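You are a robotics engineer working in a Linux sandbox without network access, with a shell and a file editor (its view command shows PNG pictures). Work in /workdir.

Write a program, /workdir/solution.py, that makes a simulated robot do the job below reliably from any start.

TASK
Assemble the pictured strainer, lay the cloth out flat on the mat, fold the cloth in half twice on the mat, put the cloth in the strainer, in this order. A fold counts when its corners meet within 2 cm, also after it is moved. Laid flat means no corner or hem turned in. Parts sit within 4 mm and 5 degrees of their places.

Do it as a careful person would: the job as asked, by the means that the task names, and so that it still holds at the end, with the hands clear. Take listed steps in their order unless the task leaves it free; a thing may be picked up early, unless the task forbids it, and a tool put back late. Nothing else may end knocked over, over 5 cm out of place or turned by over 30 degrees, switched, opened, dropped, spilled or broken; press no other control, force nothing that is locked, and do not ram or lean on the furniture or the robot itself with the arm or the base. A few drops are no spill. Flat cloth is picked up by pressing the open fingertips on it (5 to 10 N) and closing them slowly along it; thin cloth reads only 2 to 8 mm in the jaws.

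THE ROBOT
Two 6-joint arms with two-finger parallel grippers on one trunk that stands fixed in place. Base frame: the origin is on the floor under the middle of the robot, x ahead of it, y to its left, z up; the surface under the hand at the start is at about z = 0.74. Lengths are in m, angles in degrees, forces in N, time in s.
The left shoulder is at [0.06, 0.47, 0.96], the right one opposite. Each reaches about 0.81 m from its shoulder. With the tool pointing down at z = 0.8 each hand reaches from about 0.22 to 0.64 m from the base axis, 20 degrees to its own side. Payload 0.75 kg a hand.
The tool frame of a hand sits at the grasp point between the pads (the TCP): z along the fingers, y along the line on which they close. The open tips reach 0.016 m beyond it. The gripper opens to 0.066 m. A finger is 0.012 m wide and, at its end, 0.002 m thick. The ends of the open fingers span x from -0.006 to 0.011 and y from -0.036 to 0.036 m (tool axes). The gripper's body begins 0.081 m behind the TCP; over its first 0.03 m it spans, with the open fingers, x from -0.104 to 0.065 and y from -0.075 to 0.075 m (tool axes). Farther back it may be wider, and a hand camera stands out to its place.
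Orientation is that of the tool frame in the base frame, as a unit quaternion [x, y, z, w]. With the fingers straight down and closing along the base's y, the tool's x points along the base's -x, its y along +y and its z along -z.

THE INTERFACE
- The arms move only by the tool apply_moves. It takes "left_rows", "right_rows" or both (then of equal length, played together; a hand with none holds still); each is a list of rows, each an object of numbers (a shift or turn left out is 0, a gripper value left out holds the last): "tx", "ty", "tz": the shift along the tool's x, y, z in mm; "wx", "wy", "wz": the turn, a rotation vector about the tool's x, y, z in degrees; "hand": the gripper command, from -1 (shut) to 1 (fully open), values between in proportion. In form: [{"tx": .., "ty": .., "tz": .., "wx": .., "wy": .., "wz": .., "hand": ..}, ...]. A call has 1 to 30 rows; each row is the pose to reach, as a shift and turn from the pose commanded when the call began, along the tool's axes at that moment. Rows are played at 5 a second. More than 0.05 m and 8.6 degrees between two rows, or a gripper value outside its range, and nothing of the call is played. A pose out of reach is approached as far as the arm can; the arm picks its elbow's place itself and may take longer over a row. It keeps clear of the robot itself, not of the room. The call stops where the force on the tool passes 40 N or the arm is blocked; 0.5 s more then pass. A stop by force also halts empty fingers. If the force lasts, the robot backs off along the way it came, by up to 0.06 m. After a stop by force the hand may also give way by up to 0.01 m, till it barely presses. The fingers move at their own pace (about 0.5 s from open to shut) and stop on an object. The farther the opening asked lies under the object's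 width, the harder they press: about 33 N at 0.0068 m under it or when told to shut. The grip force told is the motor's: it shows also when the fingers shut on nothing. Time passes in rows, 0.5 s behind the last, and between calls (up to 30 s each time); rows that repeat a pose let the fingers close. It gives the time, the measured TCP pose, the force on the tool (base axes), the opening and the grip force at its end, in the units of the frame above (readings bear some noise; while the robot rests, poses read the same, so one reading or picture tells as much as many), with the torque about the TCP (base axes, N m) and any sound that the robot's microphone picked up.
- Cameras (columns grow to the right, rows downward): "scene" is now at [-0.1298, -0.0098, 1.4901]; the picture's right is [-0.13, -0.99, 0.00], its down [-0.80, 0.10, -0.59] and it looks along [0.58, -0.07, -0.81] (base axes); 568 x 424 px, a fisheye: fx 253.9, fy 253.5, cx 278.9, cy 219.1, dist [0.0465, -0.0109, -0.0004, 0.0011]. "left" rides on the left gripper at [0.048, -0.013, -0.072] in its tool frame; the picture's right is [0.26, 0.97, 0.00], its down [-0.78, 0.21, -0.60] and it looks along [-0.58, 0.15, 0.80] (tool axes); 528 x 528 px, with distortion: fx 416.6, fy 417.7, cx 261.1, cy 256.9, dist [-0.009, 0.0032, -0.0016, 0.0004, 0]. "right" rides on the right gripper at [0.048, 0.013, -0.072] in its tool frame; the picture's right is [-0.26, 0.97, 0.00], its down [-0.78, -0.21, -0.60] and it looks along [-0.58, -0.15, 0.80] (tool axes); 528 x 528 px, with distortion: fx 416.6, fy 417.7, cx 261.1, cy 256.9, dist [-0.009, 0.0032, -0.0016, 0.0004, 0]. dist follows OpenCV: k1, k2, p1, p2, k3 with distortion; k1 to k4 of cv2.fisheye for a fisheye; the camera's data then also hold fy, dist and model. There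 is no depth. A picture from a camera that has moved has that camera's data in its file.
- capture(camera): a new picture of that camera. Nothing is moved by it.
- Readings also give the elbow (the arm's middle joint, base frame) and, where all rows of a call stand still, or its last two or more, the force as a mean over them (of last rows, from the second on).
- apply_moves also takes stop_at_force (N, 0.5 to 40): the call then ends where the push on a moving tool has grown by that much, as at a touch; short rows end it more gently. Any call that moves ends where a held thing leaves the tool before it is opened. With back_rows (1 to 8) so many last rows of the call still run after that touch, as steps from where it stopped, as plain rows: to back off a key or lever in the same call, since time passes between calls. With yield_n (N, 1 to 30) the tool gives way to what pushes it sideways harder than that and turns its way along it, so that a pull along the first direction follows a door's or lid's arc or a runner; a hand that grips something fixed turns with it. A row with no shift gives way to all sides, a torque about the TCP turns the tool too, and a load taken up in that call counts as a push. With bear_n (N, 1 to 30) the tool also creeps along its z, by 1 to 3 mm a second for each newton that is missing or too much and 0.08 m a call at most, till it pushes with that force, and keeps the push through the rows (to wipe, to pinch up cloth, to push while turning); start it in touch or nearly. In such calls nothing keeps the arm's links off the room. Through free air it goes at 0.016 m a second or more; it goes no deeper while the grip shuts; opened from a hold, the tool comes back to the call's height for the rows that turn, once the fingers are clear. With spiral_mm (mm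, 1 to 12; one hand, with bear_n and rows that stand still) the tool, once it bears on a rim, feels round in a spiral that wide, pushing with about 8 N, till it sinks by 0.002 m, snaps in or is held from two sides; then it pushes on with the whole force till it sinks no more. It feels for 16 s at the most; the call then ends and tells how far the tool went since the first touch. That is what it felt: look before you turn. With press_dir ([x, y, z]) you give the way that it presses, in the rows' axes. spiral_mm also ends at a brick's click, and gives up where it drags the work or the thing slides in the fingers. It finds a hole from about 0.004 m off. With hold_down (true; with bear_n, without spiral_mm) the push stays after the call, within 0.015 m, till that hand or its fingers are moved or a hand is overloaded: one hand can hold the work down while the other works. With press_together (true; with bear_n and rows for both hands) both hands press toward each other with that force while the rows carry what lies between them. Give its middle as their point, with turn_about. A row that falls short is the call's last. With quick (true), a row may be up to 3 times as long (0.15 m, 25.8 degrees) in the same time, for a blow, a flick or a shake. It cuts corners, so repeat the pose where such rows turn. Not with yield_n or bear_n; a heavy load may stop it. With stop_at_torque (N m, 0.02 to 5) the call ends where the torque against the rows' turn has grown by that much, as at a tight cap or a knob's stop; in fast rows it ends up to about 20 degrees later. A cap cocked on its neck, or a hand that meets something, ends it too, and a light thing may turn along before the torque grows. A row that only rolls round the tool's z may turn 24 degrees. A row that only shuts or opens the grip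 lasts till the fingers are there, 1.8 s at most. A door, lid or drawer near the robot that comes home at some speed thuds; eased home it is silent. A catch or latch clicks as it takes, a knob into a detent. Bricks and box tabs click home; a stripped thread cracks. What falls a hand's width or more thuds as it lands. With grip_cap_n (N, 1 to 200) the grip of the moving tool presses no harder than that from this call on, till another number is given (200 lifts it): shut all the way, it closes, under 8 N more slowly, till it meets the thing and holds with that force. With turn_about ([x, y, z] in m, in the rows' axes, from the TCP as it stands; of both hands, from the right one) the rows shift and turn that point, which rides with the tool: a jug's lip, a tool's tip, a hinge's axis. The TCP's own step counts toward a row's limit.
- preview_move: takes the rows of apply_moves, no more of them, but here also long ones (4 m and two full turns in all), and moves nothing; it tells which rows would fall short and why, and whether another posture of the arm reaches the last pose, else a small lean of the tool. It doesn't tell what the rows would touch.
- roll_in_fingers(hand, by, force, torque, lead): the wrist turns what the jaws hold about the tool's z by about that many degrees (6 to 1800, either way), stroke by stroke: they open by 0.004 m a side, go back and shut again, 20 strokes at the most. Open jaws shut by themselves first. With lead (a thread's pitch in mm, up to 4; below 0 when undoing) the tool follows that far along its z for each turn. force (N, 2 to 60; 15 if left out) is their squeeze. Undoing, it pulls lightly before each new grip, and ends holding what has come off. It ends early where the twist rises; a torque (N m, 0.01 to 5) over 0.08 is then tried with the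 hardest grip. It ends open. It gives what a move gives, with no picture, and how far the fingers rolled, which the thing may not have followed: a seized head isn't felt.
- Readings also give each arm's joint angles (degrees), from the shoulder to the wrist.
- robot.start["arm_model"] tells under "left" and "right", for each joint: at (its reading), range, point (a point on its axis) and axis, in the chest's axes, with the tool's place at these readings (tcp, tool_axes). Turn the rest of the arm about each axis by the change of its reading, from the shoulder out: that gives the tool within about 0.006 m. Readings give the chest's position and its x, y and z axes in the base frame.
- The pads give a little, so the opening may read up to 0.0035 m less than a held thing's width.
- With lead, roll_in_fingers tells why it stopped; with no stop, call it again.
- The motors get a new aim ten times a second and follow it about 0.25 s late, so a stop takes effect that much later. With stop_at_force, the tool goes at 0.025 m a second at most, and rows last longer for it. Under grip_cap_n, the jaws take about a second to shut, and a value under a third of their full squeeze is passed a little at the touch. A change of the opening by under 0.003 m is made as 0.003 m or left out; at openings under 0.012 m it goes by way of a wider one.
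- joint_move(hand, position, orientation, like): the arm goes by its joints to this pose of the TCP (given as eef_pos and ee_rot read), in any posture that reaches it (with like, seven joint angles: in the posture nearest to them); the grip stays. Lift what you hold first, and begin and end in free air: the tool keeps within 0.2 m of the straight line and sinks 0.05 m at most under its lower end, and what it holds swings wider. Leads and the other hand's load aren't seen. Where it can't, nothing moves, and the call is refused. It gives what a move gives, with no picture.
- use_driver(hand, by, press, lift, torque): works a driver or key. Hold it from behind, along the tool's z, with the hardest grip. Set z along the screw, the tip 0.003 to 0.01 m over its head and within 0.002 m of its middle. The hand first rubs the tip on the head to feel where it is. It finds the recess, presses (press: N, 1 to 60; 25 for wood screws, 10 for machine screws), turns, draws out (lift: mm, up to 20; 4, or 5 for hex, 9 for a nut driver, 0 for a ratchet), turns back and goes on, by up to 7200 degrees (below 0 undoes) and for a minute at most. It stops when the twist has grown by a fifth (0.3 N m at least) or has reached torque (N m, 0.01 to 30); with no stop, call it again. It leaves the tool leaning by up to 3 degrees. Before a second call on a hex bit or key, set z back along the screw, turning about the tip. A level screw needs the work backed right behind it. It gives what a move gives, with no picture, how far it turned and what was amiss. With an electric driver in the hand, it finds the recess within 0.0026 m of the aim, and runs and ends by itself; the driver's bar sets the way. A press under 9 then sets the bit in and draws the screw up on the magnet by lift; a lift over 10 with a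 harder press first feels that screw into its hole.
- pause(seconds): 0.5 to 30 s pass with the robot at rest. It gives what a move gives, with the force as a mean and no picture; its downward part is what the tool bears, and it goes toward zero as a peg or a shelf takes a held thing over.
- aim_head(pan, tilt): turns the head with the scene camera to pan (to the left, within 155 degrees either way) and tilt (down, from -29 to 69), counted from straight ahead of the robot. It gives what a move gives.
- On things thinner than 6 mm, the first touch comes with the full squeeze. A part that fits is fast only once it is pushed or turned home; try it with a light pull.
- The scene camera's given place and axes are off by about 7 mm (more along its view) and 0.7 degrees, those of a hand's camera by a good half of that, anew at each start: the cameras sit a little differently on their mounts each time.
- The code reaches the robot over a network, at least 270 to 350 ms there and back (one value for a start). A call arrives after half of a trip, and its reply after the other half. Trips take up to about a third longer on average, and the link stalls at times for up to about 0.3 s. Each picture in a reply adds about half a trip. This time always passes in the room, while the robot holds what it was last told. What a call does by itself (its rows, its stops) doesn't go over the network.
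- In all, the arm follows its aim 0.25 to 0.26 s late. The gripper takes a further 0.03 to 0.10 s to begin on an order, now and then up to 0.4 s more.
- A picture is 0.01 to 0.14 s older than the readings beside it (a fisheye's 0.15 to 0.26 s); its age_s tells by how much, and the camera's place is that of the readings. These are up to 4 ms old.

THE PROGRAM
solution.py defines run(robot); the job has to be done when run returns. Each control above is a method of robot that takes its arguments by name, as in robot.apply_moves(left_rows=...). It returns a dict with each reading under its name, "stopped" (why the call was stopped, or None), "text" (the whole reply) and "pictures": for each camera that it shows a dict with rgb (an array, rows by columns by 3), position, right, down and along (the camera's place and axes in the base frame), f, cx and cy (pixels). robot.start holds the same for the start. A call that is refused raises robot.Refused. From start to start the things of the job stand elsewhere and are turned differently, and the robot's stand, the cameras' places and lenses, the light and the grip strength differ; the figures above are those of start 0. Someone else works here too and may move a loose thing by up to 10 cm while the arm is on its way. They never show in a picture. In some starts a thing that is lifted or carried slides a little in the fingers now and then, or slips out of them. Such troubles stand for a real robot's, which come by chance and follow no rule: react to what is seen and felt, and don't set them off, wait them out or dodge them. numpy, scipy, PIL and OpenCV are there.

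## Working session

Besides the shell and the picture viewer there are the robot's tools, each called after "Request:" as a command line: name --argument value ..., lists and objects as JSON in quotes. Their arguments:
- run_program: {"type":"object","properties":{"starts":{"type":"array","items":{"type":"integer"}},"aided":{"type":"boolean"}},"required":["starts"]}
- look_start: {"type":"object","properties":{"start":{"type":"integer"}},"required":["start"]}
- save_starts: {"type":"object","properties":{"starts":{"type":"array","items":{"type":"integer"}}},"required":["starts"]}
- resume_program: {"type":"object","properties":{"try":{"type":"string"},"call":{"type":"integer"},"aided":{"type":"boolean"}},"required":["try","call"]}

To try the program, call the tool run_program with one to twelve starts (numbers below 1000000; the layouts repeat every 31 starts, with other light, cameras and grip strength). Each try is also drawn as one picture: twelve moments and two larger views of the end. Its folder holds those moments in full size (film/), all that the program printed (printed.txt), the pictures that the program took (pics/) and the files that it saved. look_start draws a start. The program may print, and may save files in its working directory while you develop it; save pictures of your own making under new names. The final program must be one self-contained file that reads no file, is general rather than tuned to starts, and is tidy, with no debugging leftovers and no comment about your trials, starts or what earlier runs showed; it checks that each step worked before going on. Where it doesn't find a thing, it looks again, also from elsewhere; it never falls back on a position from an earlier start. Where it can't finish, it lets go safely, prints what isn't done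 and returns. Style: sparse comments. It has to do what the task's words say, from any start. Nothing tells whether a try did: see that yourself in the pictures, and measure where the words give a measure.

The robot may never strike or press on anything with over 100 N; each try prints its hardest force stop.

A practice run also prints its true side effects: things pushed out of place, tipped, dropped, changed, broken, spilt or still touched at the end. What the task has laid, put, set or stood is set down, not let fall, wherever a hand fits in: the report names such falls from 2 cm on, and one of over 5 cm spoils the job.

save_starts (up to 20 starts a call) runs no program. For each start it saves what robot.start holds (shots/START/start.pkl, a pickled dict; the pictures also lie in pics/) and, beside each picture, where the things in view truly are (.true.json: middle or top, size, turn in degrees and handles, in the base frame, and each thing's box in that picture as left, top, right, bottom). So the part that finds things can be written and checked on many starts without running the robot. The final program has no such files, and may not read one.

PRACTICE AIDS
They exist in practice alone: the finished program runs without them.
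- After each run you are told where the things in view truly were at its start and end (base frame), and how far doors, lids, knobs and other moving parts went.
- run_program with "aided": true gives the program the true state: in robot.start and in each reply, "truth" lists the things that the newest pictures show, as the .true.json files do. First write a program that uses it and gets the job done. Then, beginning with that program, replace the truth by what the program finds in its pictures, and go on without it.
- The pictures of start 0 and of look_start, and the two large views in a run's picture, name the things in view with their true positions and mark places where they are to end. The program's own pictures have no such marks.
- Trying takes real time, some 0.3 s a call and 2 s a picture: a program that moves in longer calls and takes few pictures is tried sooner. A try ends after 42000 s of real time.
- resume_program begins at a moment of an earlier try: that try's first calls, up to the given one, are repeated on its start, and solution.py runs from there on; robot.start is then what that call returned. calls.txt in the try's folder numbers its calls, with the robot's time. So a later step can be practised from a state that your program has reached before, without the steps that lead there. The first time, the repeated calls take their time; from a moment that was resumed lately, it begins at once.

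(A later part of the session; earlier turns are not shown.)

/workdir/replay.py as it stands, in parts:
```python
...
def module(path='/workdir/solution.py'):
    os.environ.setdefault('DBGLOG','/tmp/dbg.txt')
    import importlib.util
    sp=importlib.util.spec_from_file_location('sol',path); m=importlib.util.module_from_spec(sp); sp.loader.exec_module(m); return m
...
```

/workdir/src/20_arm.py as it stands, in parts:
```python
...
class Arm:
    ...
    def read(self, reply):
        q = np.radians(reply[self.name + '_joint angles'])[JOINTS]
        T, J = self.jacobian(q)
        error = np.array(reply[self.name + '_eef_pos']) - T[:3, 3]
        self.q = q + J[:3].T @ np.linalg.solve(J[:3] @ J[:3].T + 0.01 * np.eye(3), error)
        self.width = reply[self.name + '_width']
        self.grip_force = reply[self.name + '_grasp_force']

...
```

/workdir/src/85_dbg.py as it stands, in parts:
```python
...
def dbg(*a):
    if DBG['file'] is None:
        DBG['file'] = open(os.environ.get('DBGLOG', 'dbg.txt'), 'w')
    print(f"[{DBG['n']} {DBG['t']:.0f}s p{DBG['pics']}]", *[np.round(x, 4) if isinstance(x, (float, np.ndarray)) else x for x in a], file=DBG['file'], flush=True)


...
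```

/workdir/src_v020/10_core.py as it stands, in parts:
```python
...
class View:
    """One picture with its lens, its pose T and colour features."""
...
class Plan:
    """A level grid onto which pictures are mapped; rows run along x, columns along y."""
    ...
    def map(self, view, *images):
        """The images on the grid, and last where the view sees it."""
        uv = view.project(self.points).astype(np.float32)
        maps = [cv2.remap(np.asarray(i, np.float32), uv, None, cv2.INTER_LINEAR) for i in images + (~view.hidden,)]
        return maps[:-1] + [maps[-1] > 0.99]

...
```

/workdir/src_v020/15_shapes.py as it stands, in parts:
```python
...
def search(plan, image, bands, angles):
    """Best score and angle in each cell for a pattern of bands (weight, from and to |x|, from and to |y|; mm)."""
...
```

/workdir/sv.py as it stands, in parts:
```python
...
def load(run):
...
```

View /workdir/v/a.png

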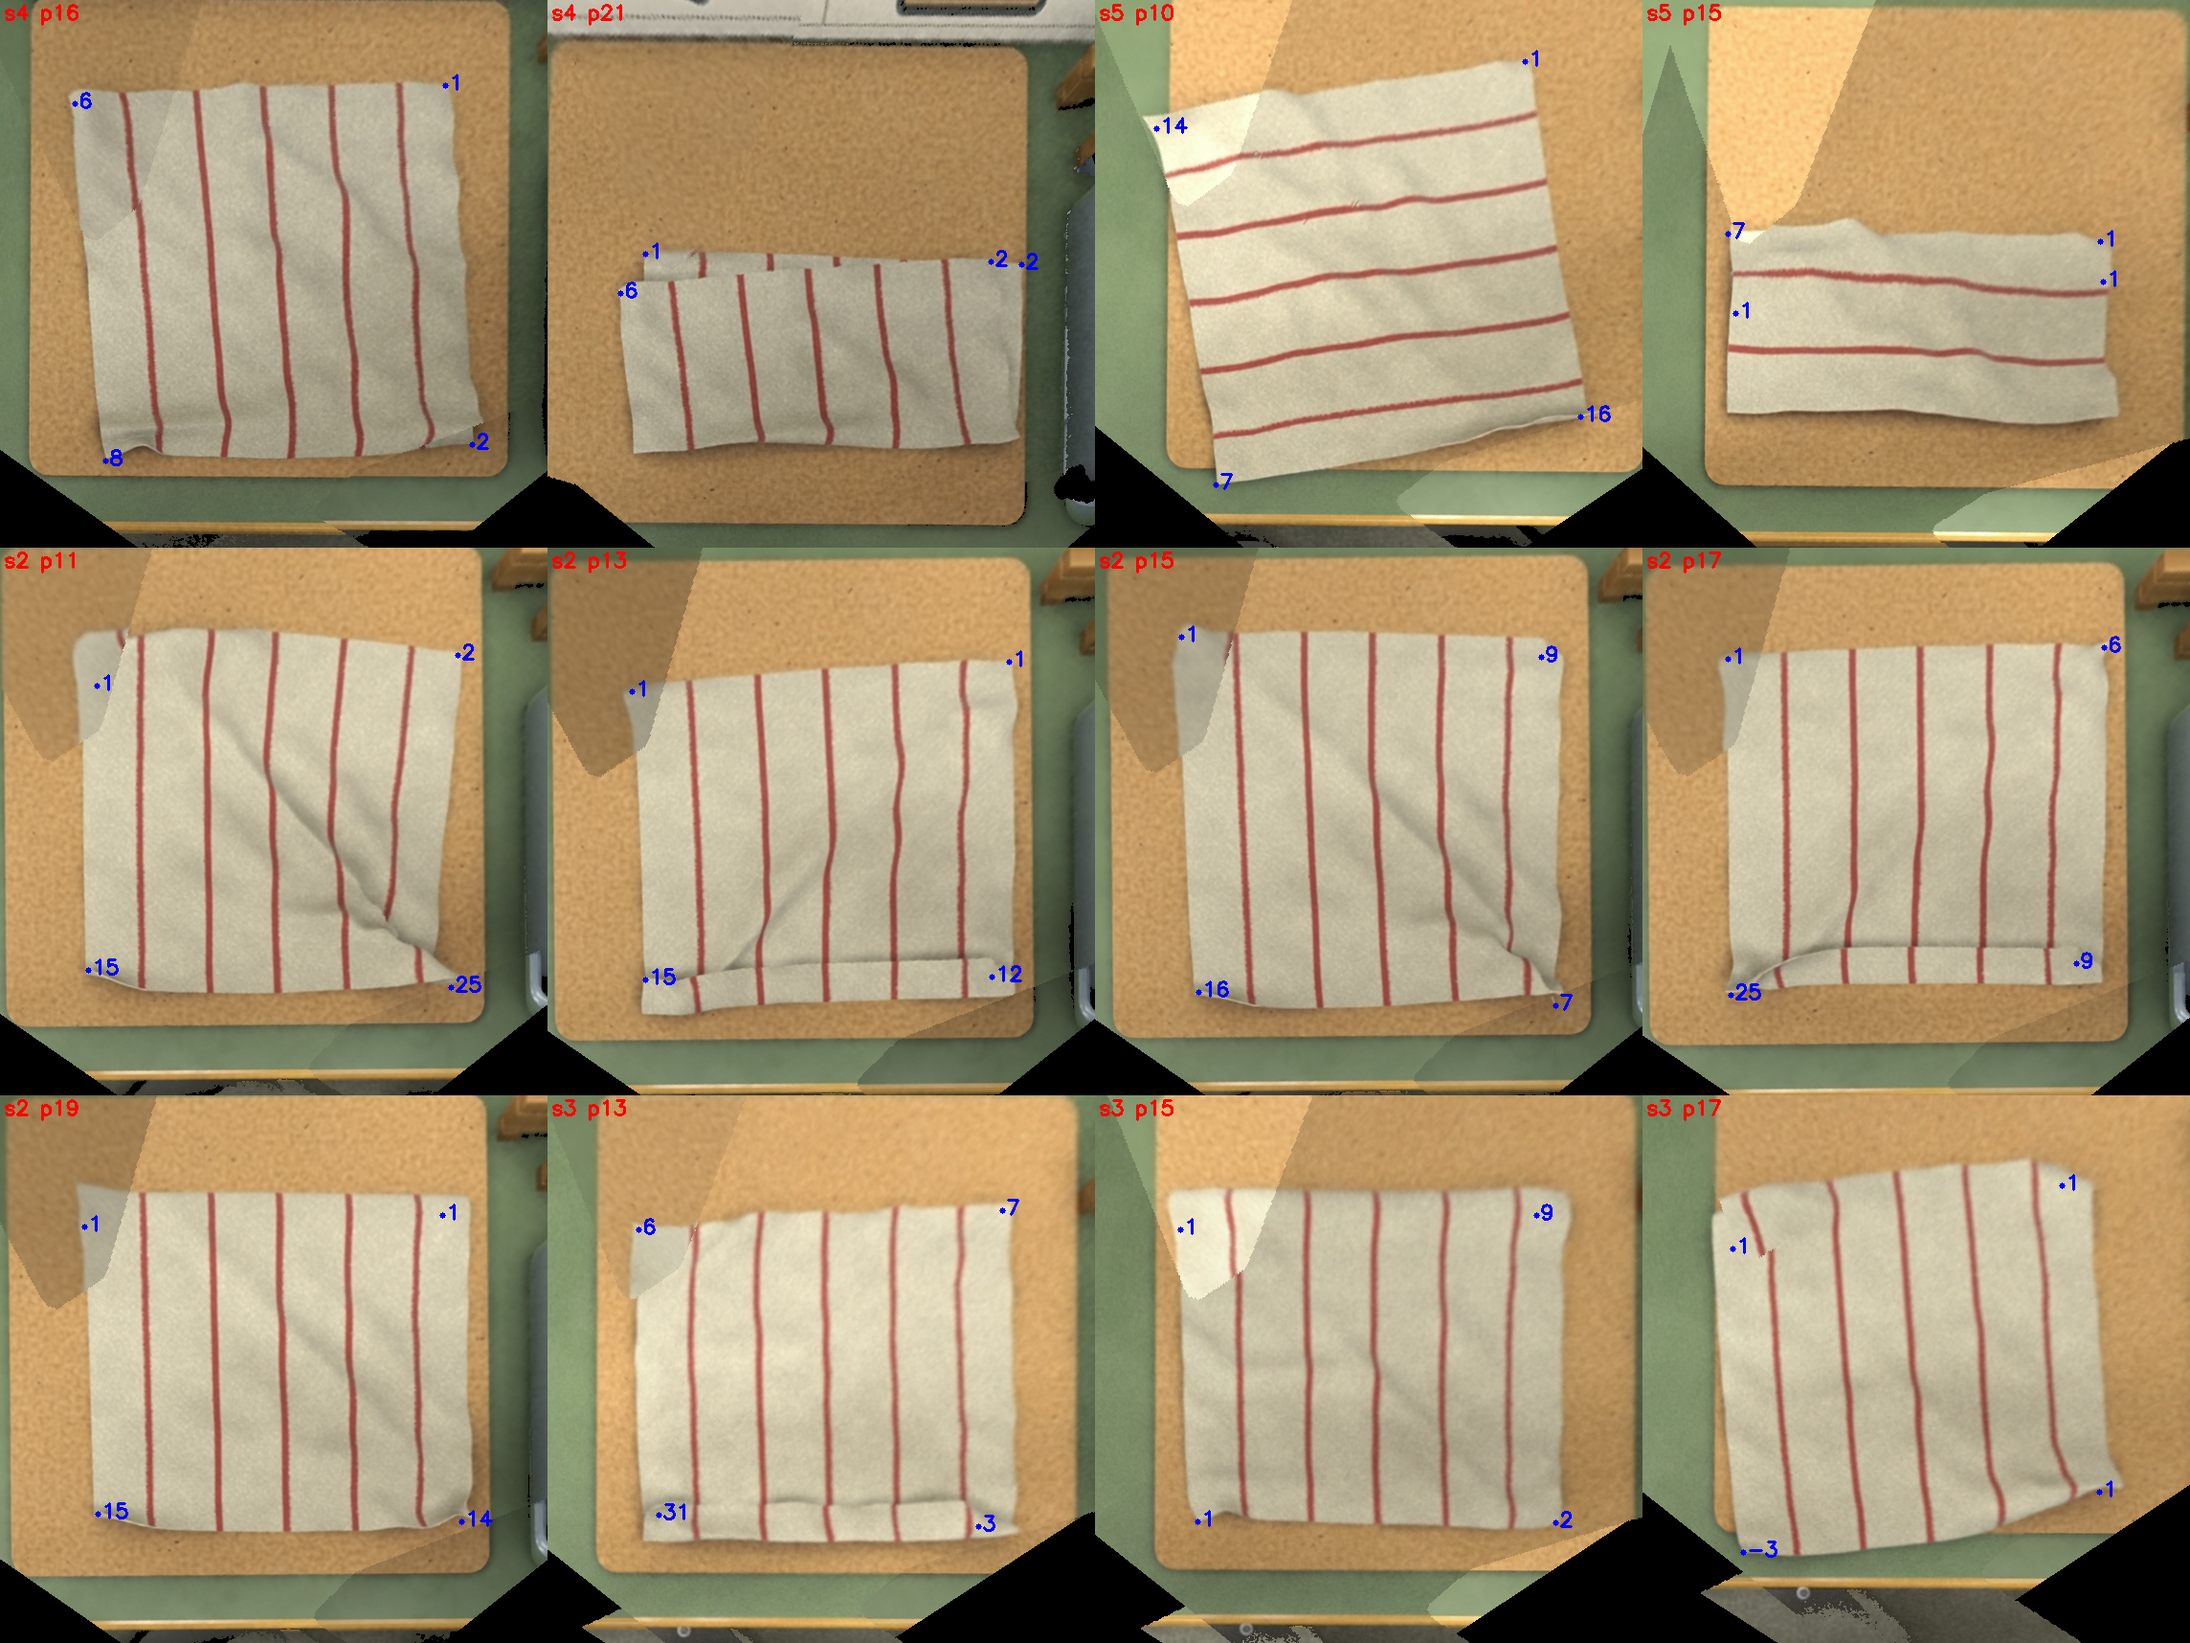

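```bash
cd /workdir && ls runs | sed 's/_start.*//' | uniq -c | tr '\n' ' '; cat > an26.py <<'E'
import glob,re,sys,numpy as np
for d in sorted(glob.glob('runs/01[5-9]_start*')+glob.glob('runs/02*_start*')):
    try: L=open(d+'/dbg.txt').read().split('\n')
    except: continue
    prev=None; info=''; ok=False
    for l in L:
        m=re.match(r'\[(\d+) (\d+)s p(\d+)\] (.*)',l)
        if not m: continue
        x=m[4]; w=x.split()
        if w[0]=='STATE':
            c=np.array(eval(re.search(r'(\[\[.*?\]\])',x)[1]),float); o=float(w[2])
            if prev is not None and 'H' in info and ok and o>0.7:
                sgn=lambda c:np.sign(np.cross(c[2]-c[0],c[3]-c[1])[2])
                near=np.argsort(c[:,0])[:2]; far=np.argsort(c[:,0])[2:]
                print(d[5:],'p'+m[3],info,'%.2f>%.2f'%(po,o),'FLIP' if sgn(c)!=sgn(prev) else 'same','near z',c[near,2],'far z',c[far,2],'sides',re.search(r'sides (.*)',x)[1])
            prev,po,info,ok=c,o,'',False
        elif w[0]=='HEM': info='H'+''.join(w[1:])
        elif w[0]=='pinched': info+=' P'+'/'.join(str(round(float(v)*1000,1)) for v in re.findall(r"', ([\d.e-]+),",x))
        elif w[0]=='STEP': ok=w[2]=='True'
        elif w[0] in('FLAT',): prev=None
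E
python3 an26.py
```

```text
      1 002       1 003       4 004       3 005       2 006       4 007      12 008      12 009       1 010       1 011       1 012       1 013       1 014       1 015       1 016      12 017      12 018      12 019      12 020      10 021       1 022 019_start0 p78 H11 P2.3/2.6 0.62>0.78 same near z [4. 2.] far z [28.  1.] sides [253 167 256 237]
019_start0 p80 H22 P2.1/2.3 0.78>0.88 FLIP near z [1. 9.] far z [2. 7.] sides [248 261 271 213]
019_start0 p84 H30 P2.1/2.3 0.88>0.73 FLIP near z [8. 8.] far z [ 1. 18.] sides [245 181 205 142]
019_start0 p86 H02 P1.8/2.1 0.73>0.85 FLIP near z [23.  3.] far z [4. 3.] sides [255 240 263 190]
019_start0 p96 H10 P8.3/1.8 0.46>0.76 same near z [5. 4.] far z [1. 4.] sides [255 254 193 249]
019_start0 p98 H21 P2.1/2.6 0.76>0.85 same near z [1. 1.] far z [18.  3.] sides [241 262 258 180]
019_start0 p102 H32 P1.8/1.8 0.85>0.89 FLIP near z [-2. -3.] far z [6. 7.] sides [264 268 215 225]
019_start0 p104 H01 P3.1/2.1 0.89>0.96 FLIP near z [10.  4.] far z [ 8. 23.] sides [257 266 254 264]
019_start1 p103 H22 P2.2/2.2 0.61>0.86 same near z [3. 2.] far z [1. 1.] sides [243 252 267 222]
019_start10 p59 H31 P2.4/2.4 0.48>0.76 same near z [1. 1.] far z [1. 1.] sides [248 193 211 201]
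019_start10 p77 H11 P2.4/2.4 0.46>0.81 same near z [1. 1.] far z [6. 8.] sides [241 268 244 150]
019_start10 p79 H22 P2.4/2.4 0.81>0.94 same near z [1. 1.] far z [ 1. 13.] sides [262 260 236 262]
019_start10 p83 H02 P2.4/2.4 0.70>0.89 same near z [1. 1.] far z [ 5. 10.] sides [249 270 213 248]
019_start10 p88 H10 P1.8/8.8 0.48>0.86 same near z [15. 15.] far z [ 6. 18.] sides [232 256 232 253]
019_start11 p104 H22 P2.7/2.1 0.74>0.98 FLIP near z [4. 5.] far z [4. 1.] sides [265 270 271 275]
019_start11 p108 H30 P2.7/2.5 0.93>0.78 same near z [1. 1.] far z [1. 4.] sides [221 248 192 266]
019_start11 p112 H02 P1.9/2.1 0.78>0.86 same near z [1. 1.] far z [1. 4.] sides [219 266 254 274]
019_start11 p114 H10 P1.9/9.7 0.86>0.96 FLIP near z [9. 9.] far z [ 3. 11.] sides [258 275 260 265]
019_start2 p74 H10 P1.8/1.8 0.41>0.95 same near z [1. 8.] far z [6. 1.] sides [253 268 253 257]
019_start2 p76 H21 P2.2/2.2 0.95>0.87 same near z [4. 1.] far z [6. 1.] sides [206 264 264 272]
019_start2 p80 H01 P0.0/1.4 P1.8 0.68>0.98 FLIP near z [ 7. 16.] far z [8. 1.] sides [257 269 256 263]
019_start3 p65 H02 P2.2/2.2 0.67>0.95 same near z [1. 1.] far z [1. 1.] sides [257 267 240 255]
019_start3 p67 H10 P3.0/3.6 0.95>0.77 same near z [2. 1.] far z [1. 1.] sides [222 257 197 261]
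019_start3 p69 H21 P2.2/2.1 0.77>0.86 FLIP near z [2. 4.] far z [11. 10.] sides [208 275 224 258]
019_start3 p71 H32 P4.1/2.3 0.86>0.87 same near z [8. 6.] far z [11. 11.] sides [204 274 217 241]
019_start4 p63 H10 P2.9/2.0 0.52>0.94 same near z [2. 1.] far z [3. 1.] sides [253 268 256 265]
019_start4 p65 H21 P2.7/2.1 0.94>0.96 FLIP near z [ 8. 20.] far z [ 8. 14.] sides [258 272 242 251]
019_start4 p69 H01 P2.2/1.8 0.70>0.96 same near z [11.  7.] far z [ 9. 19.] sides [264 264 252 265]
019_start4 p104 H12 P2.4/0.0 P2.0 0.51>0.82 same near z [1. 1.] far z [1. 1.] sides [244 240 253 222]
019_start4 p106 H20 P2.0/2.1 0.82>0.97 FLIP near z [22. 16.] far z [11.  8.] sides [244 261 260 251]
019_start4 p110 H31 P0.0/6.4 P2.9 0.97>0.73 FLIP near z [13. 10.] far z [1. 1.] sides [239 171 224 149]
019_start5 p117 H21 P6.7/2.6 0.40>0.83 same near z [1. 3.] far z [11. 15.] sides [268 221 254 220]
019_start5 p119 H32 P8.0/1.6 0.83>0.86 FLIP near z [23.  8.] far z [13.  7.] sides [229 265 265 231]
019_start5 p121 H01 P2.2/6.4 0.86>0.97 FLIP near z [4. 1.] far z [1. 3.] sides [269 271 268 268]
019_start6 p113 H01 P2.3/2.3 0.62>0.88 same near z [0. 1.] far z [ 1. 16.] sides [266 259 243 263]
019_start6 p115 H12 P2.0/2.2 0.88>0.97 same near z [1. 8.] far z [3. 2.] sides [265 271 268 273]
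019_start8 p94 H12 P1.6/2.4 0.55>0.97 same near z [5. 5.] far z [1. 1.] sides [274 265 270 274]
019_start8 p103 H20 P2.4/2.2 0.51>0.88 same near z [2. 1.] far z [1. 1.] sides [274 258 262 251]
019_start8 p107 H31 P2.2/7.8 0.88>0.79 FLIP near z [4. 9.] far z [1. 1.] sides [249 168 278 174]
019_start8 p109 H00 P0.0/1.9 P2.4 0.79>0.86 FLIP near z [13.  3.] far z [3. 1.] sides [274 228 274 203]
019_start8 p113 H11 P3.8/2.7 0.86>0.81 same near z [6. 7.] far z [3. 1.] sides [275 231 266 216]
019_start8 p118 H22 P2.2/2.2 0.55>0.89 same near z [1. 1.] far z [1. 1.] sides [264 269 207 248]
019_start8 p122 H30 P1.9/3.0 0.89>0.80 same near z [-3.  1.] far z [1. 1.] sides [267 217 159 236]
019_start9 p71 H20 P2.4/2.1 0.64>0.84 same near z [ 7. 12.] far z [ 1. 14.] sides [263 264 223 238]
019_start9 p75 H31 P2.4/1.8 0.84>0.82 FLIP near z [21. 14.] far z [5. 1.] sides [193 228 238 260]
019_start9 p77 H00 P1.8/1.5 0.82>0.85 FLIP near z [13. 12.] far z [6. 1.] sides [227 264 236 236]
019_start9 p79 H11 P1.8/2.4 0.85>0.95 FLIP near z [ 9. 14.] far z [1. 3.] sides [217 270 238 237]
019_start9 p99 H02 P2.4/7.8 0.55>0.83 same near z [ 1. 15.] far z [1. 1.] sides [238 255 198 244]
020_start2 p44 H14 P1.8/2.2 0.89>0.89 FLIP near z [13.  5.] far z [3. 1.] sides [212 271 243 263]
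020_start2 p48 H05 P1.8/1.8 0.89>0.96 same near z [1. 6.] far z [1. 1.] sides [256 264 254 260]
020_start2 p56 H15 P2.9/3.2 0.96>0.88 FLIP near z [15. 14.] far z [15. -2.] sides [267 230 262 210]
021_start2 p11 H12 P2.2/1.8 0.52>0.89 FLIP near z [25. 15.] far z [1. 2.] sides [265 244 266 209]
021_start2 p13 H02 P5.8/0.0 P6.5 0.89>0.87 FLIP near z [15. 12.] far z [1. 1.] sides [253 231 277 212]
021_start2 p15 H02 P1.8/1.4 0.87>0.96 FLIP near z [ 7. 16.] far z [9. 1.] sides [264 255 261 261]
021_start2 p17 H12 P2.2/2.2 0.96>0.87 FLIP near z [25.  9.] far z [1. 6.] sides [254 232 275 247]
021_start2 p19 H12 P2.2/2.2 0.87>0.90 FLIP near z [14. 15.] far z [1. 1.] sides [262 225 266 211]
021_start3 p11 H02 P2.1/2.2 0.70>0.77 same near z [1. 1.] far z [5. 1.] sides [249 208 181 190]
021_start3 p13 H02 P7.2/5.1 0.77>0.84 FLIP near z [ 3. 31.] far z [6. 7.] sides [236 232 266 210]
021_start3 p15 H12 P1.6/1.9 0.84>0.88 FLIP near z [2. 1.] far z [1. 9.] sides [260 226 262 213]
021_start3 p17 H12 P1.9/2.5 0.88>0.93 same near z [-3.  1.] far z [1. 1.] sides [246 226 264 222]
021_start4 p16 H02 P2.4/2.2 0.96>0.96 same near z [8. 2.] far z [6. 1.] sides [271 263 268 262]
021_start5 p10 H12 P2.2/2.6 0.49>0.96 FLIP near z [ 7. 16.] far z [14.  1.] sides [264 271 263 274]
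021_start6 p16 H12 P1.8/2.0 0.47>0.98 FLIP near z [1. 1.] far z [1. 4.] sides [265 273 275 268]
021_start7 p11 H02 P1.8/8.9 0.49>0.98 same near z [2. 4.] far z [1. 1.] sides [273 268 271 270]
```

```bash
cd /workdir && cat > an27.py <<'E'
import glob,re,sys,numpy as np
n=np.linalg.norm
for d in sorted(glob.glob('runs/01[5-9]_start*')+glob.glob('runs/02*_start*')):
    try: L=open(d+'/dbg.txt').read().split('\n')
    except: continue
    out=[]
    for l in L:
        m=re.match(r'\[(\d+) (\d+)s p(\d+)\] (.*)',l)
        if not m: continue
        x=m[4]; w=x.split()
        if w[0] in('STATE','IRONED') and float(w[2])>0.93:
            c=np.array(eval(re.search(r'(\[\[.*?\]\])',x)[1]),float)
            s=n(c-np.roll(c,-1,0),axis=1)
            if s.min()>250: out.append('p%s %s shear %.1f'%(m[3],w[2],np.degrees((n(c[0]-c[2])-n(c[1]-c[3]))/382)))
        if w[0] in('FOLD1','FOLD2'): out.append(w[0]+' '+re.search(r'gaps (.*) most (\d+)',x)[0][5:])
    if out: print(d[5:],' | '.join(out))
E
python3 an27.py
```

```text
018_start10 p78 0.96 shear 3.1 | p82 0.97 shear 2.7 | FOLD1 [([-19, -8, 5], 7), ([1, 9, 12], 13)] most 271
018_start8 p69 0.96 shear 1.0 | p71 0.96 shear 2.2 | p73 0.97 shear 1.5 | FOLD1 [([15, 14, 7], 8), ([-7, 23, 10], 11)] most 284 | FOLD1 [([-9, -12, 8], 9), ([11, -1, 17], 18)] most 267 | FOLD2 [([126, 123, 6], 7), ([114, 124, -6], 7), ([17, 42, 25], 26), ([5, 43, 13], 26)] most 176
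019_start0 p104 0.96 shear 4.6 | FOLD1 [([15, 28, -2], 8), ([-3, 34, -23], 1)] most 286 | FOLD2 [([11, 16, 10], 11), ([-7, -4, 30], 37)] most 44
019_start11 p104 0.98 shear 1.0 | FOLD1 [([-263, -15, 4], 5), ([-237, -15, 1], 4)] most 373 | p114 0.96 shear 0.2 | FOLD1 [([25, -11, -14], 1), ([-3, -4, -8], 3)] most 278 | FOLD2 [([49, -3, 13], 14), ([74, -25, 1], 2)] most 81
019_start2 p74 0.95 shear 3.3 | p80 0.98 shear 3.0 | FOLD1 [([-3, -13, 12], 21), ([-18, -12, 6], 7)] most 271 | FOLD2 [([-6, -271, -2], 7), ([15, -246, -20], 1)] most 271
019_start4 p63 0.94 shear 2.7 | p69 0.96 shear 3.2 | FOLD1 [([11, -28, -24], 3), ([4, -6, -9], 14)] most 274 | FOLD2 [([17, 34, 18], 19), ([5, 0, 10], 12)] most 42
019_start5 p121 0.97 shear 1.9
019_start6 p115 0.97 shear -0.1 | FOLD1 [([3, -5, -9], 4), ([-6, 2, -7], 1)] most 276 | FOLD2 [([-5, 11, 0], 2), ([0, 26, 6], 7)] most 26
019_start8 p94 0.97 shear -2.6 | FOLD1 [([-5, 5, 2], 3), ([-5, 4, 6], 8)] most 281 | FOLD2 [([-6, -276, 1], 2), ([-6, -277, 5], 8)] most 281
020_start2 p48 0.96 shear 5.8 | FOLD1 [] most 385 | p64 0.98 shear 3.6 | FOLD1 [] most 385 | p68 0.98 shear 3.6 | FOLD1 [([-263, 21, -1], 0), ([-262, 32, -10], 5)] most 383 | p72 0.97 shear 3.6 | FOLD1 [] most 383 | p76 0.97 shear 3.6 | FOLD1 [([-254, 32, -22], -21), ([-259, 43, -10], 5)] most 382 | p80 0.95 shear 3.9
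021_start2 p15 0.96 shear 5.0
021_start4 p16 0.96 shear 1.7 | FOLD1 [([29, -18, -5], 1), ([-2, -22, 0], 2)] most 293 | FOLD2 [([-5, -24, 18], 21), ([-4, 5, 8], 13)] most 30
021_start5 p10 0.96 shear -1.3 | FOLD1 [([-58, -5, -6], 1), ([-29, -3, 0], 1)] most 276 | FOLD2 [([-9, 11, 29], 30), ([12, 27, 7], 8)] most 43
021_start6 p16 0.98 shear -0.6 | FOLD1 [([0, -1, -5], 1), ([-4, 0, -1], 2)] most 274 | FOLD2 [([-2, 31, 11], 13), ([4, 53, 13], 14)] most 54
021_start7 p11 0.98 shear 3.0 | FOLD1 [([-1, 8, -2], 1), ([-5, 9, -3], 2)] most 279 | FOLD2 [([-53, 86, 0], 1), ([50, 91, -1], 3)] most 190
021_start9 p11 0.95 shear 0.3 | FOLD1 [([-2, 2, -1], 2), ([-3, 2, -1], 1)] most 274 | FOLD2 [([8, 62, 0], 1), ([1, 67, 0], 1)] most 74
022_start9 FOLD2 [([14, 8, 4], 6), ([5, 11, -1], 3)] most 16
```

```bash
cd /workdir && python3 - <<'E'
import glob,re,numpy as np
for d in sorted(glob.glob('runs/021_start*')):
    out=[]
    for l in open(d+'/dbg.txt'):
        w=l.split()
        if len(w)>3 and w[3]=='stretching': out.append('%d:%.1f'%(float(w[4])*1000,1000*(float(w[4])-float(w[5]))))
        if len(w)>3 and w[3]=='taut':
            print(d[-6:],' '.join(out),'|',l[l.index('[[')-1:].strip()); out=[]
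E
```

```text
start0 277:0.0 297:2.8 317:8.1 337:17.9 | [[469, -192, 232], [452, 33, 90], [476, 200, 282], [442, -31, 165]] sides [267 256 261 176]
start0 209:1.8 229:0.0 249:2.8 269:6.6 289:15.5 | [[452, -86, 264], [499, 168, 278], [484, 24, 138], [470, -171, 252]] sides [259 201 226  88]
start0 164:2.6 184:9.5 204:26.2 | [[402, 45, 43], [470, 103, 296], [477, -97, 265], [482, -81, 18]] sides [268 203 248 151]
start1 255:-1.8 275:2.9 295:12.4 315:21.5 | [[493, 143, 264], [460, -40, 121], [438, -217, 246], [458, -43, 123]] sides [234 218 214 236]
start1 229:-0.8 249:1.3 269:6.4 289:12.3 309:22.4 | [[437, -185, 222], [472, -15, 146], [485, 130, 244], [482, 20, 102]] sides [189 175 180 242]
start1 226:-2.5 246:3.7 266:15.0 | [[496, -117, 199], [478, -143, 139], [452, 78, 61], [479, 114, 278]] sides [ 68 236 222 245]
start2 243:0.3 263:1.7 283:2.1 303:5.5 323:11.1 343:15.8 | [[480, 146, 273], [507, -15, 137], [432, -188, 252], [484, 17, 90]] sides [212 221 267 224]
start3 179:2.7 199:2.3 219:1.1 239:7.2 259:17.4 | [[461, 182, 179], [476, 23, 47], [431, -144, 246], [477, 12, 259]] sides [207 263 163 189]
start3 229:-0.4 249:1.7 269:7.8 289:19.8 | [[482, 206, 95], [464, -31, 56], [461, -106, 259], [474, 120, 207]] sides [241 216 232 141]
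start4 244:-0.3 264:2.2 284:5.9 304:11.0 324:21.3 | [[476, 140, 259], [468, -21, 146], [451, -205, 241], [459, 14, 109]] sides [197 208 256 197]
start4 208:2.5 228:1.5 248:15.8 | [[500, 138, 18], [443, -108, 12], [473, -133, 276], [485, 100, 271]] sides [252 267 233 256]
start5 233:2.9 253:5.3 273:14.7 | [[491, 162, 258], [482, 27, 66], [478, -115, 262], [478, 156, 279]] sides [235 242 272  25]
start5 198:0.5 218:-0.3 238:12.9 258:30.5 | [[494, 156, 50], [467, 139, 233], [476, -113, 264], [445, -78, 18]] sides [186 254 250 241]
start6 235:0.0 255:6.6 275:17.2 | [[440, 95, 109], [507, 153, 226], [493, -75, 156], [466, -124, 189]] sides [147 238  65 234]
start6 214:4.8 234:1.0 254:12.3 274:25.4 | [[471, 156, 286], [474, 161, 27], [447, -91, 21], [472, -104, 291]] sides [259 254 271 260]
start7 246:-4.5 266:-0.8 286:2.0 306:7.4 326:18.1 | [[468, -188, 232], [508, -21, 137], [473, 168, 270], [459, 34, 101]] sides [196 234 216 258]
start7 229:3.3 249:5.7 269:21.7 | [[483, -117, 12], [472, -95, 282], [477, 174, 278], [489, 146, 10]] sides [271 269 270 263]
start8 240:1.0 260:1.3 280:2.9 300:8.9 320:18.5 | [[477, -12, 115], [433, -183, 256], [437, -10, 112], [458, 175, 272]] sides [226 225 245 245]
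start8 281:0.8 301:5.7 321:10.0 341:20.5 | [[478, 186, 255], [468, -22, 144], [481, -183, 236], [448, 25, 92]] sides [236 186 255 231]
start8 218:0.0 238:1.6 258:5.8 278:20.2 | [[457, 141, 22], [455, -119, 58], [462, -97, 280], [487, 163, 272]] sides [262 223 261 253]
start9 185:-0.4 205:4.4 225:15.1 | [[474, 113, 284], [442, 140, 23], [462, -118, 32], [459, -99, 263]] sides [264 259 232 214]
```

```bash
cd /workdir && cat > an28.py <<'E'
# table edge per layout from the scene pictures
import pickle,numpy as np,replay,cv2,json,glob
m=replay.module()
ims=[]
for s in range(16):
    st=pickle.load(open(f'shots/{s}/start.pkl','rb')); v=m.View(st['pictures']['scene'],1)
    tr=json.load(open(glob.glob(f'shots/{s}/pics/*scene.true.json')[0])); tr=tr if isinstance(tr,list) else tr.get('things',tr)
    mat=[t for t in tr if t['name']=='mat'][0]; my=mat['top'][1]
    plan=m.Plan([0.25,my,0.74],0.1,0.1,0.001); rgb,seen=plan.map(v,v.rgb)
    ims.append(np.uint8(np.clip(np.median(rgb,1),0,255))[::-1,None,::-1].repeat(30,1))
im=cv2.resize(np.hstack(ims),None,fx=3,fy=3,interpolation=cv2.INTER_NEAREST)
for x in range(160,350,20): cv2.putText(im,str(x),(0,(350-x)*3+5),0,0.4,(0,0,255),1); im[(350-x)*3+1,30::4]=(0,0,255)
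cv2.imwrite('v/a.png',im)
E
python3 an28.py
```

```text
(no output)
```

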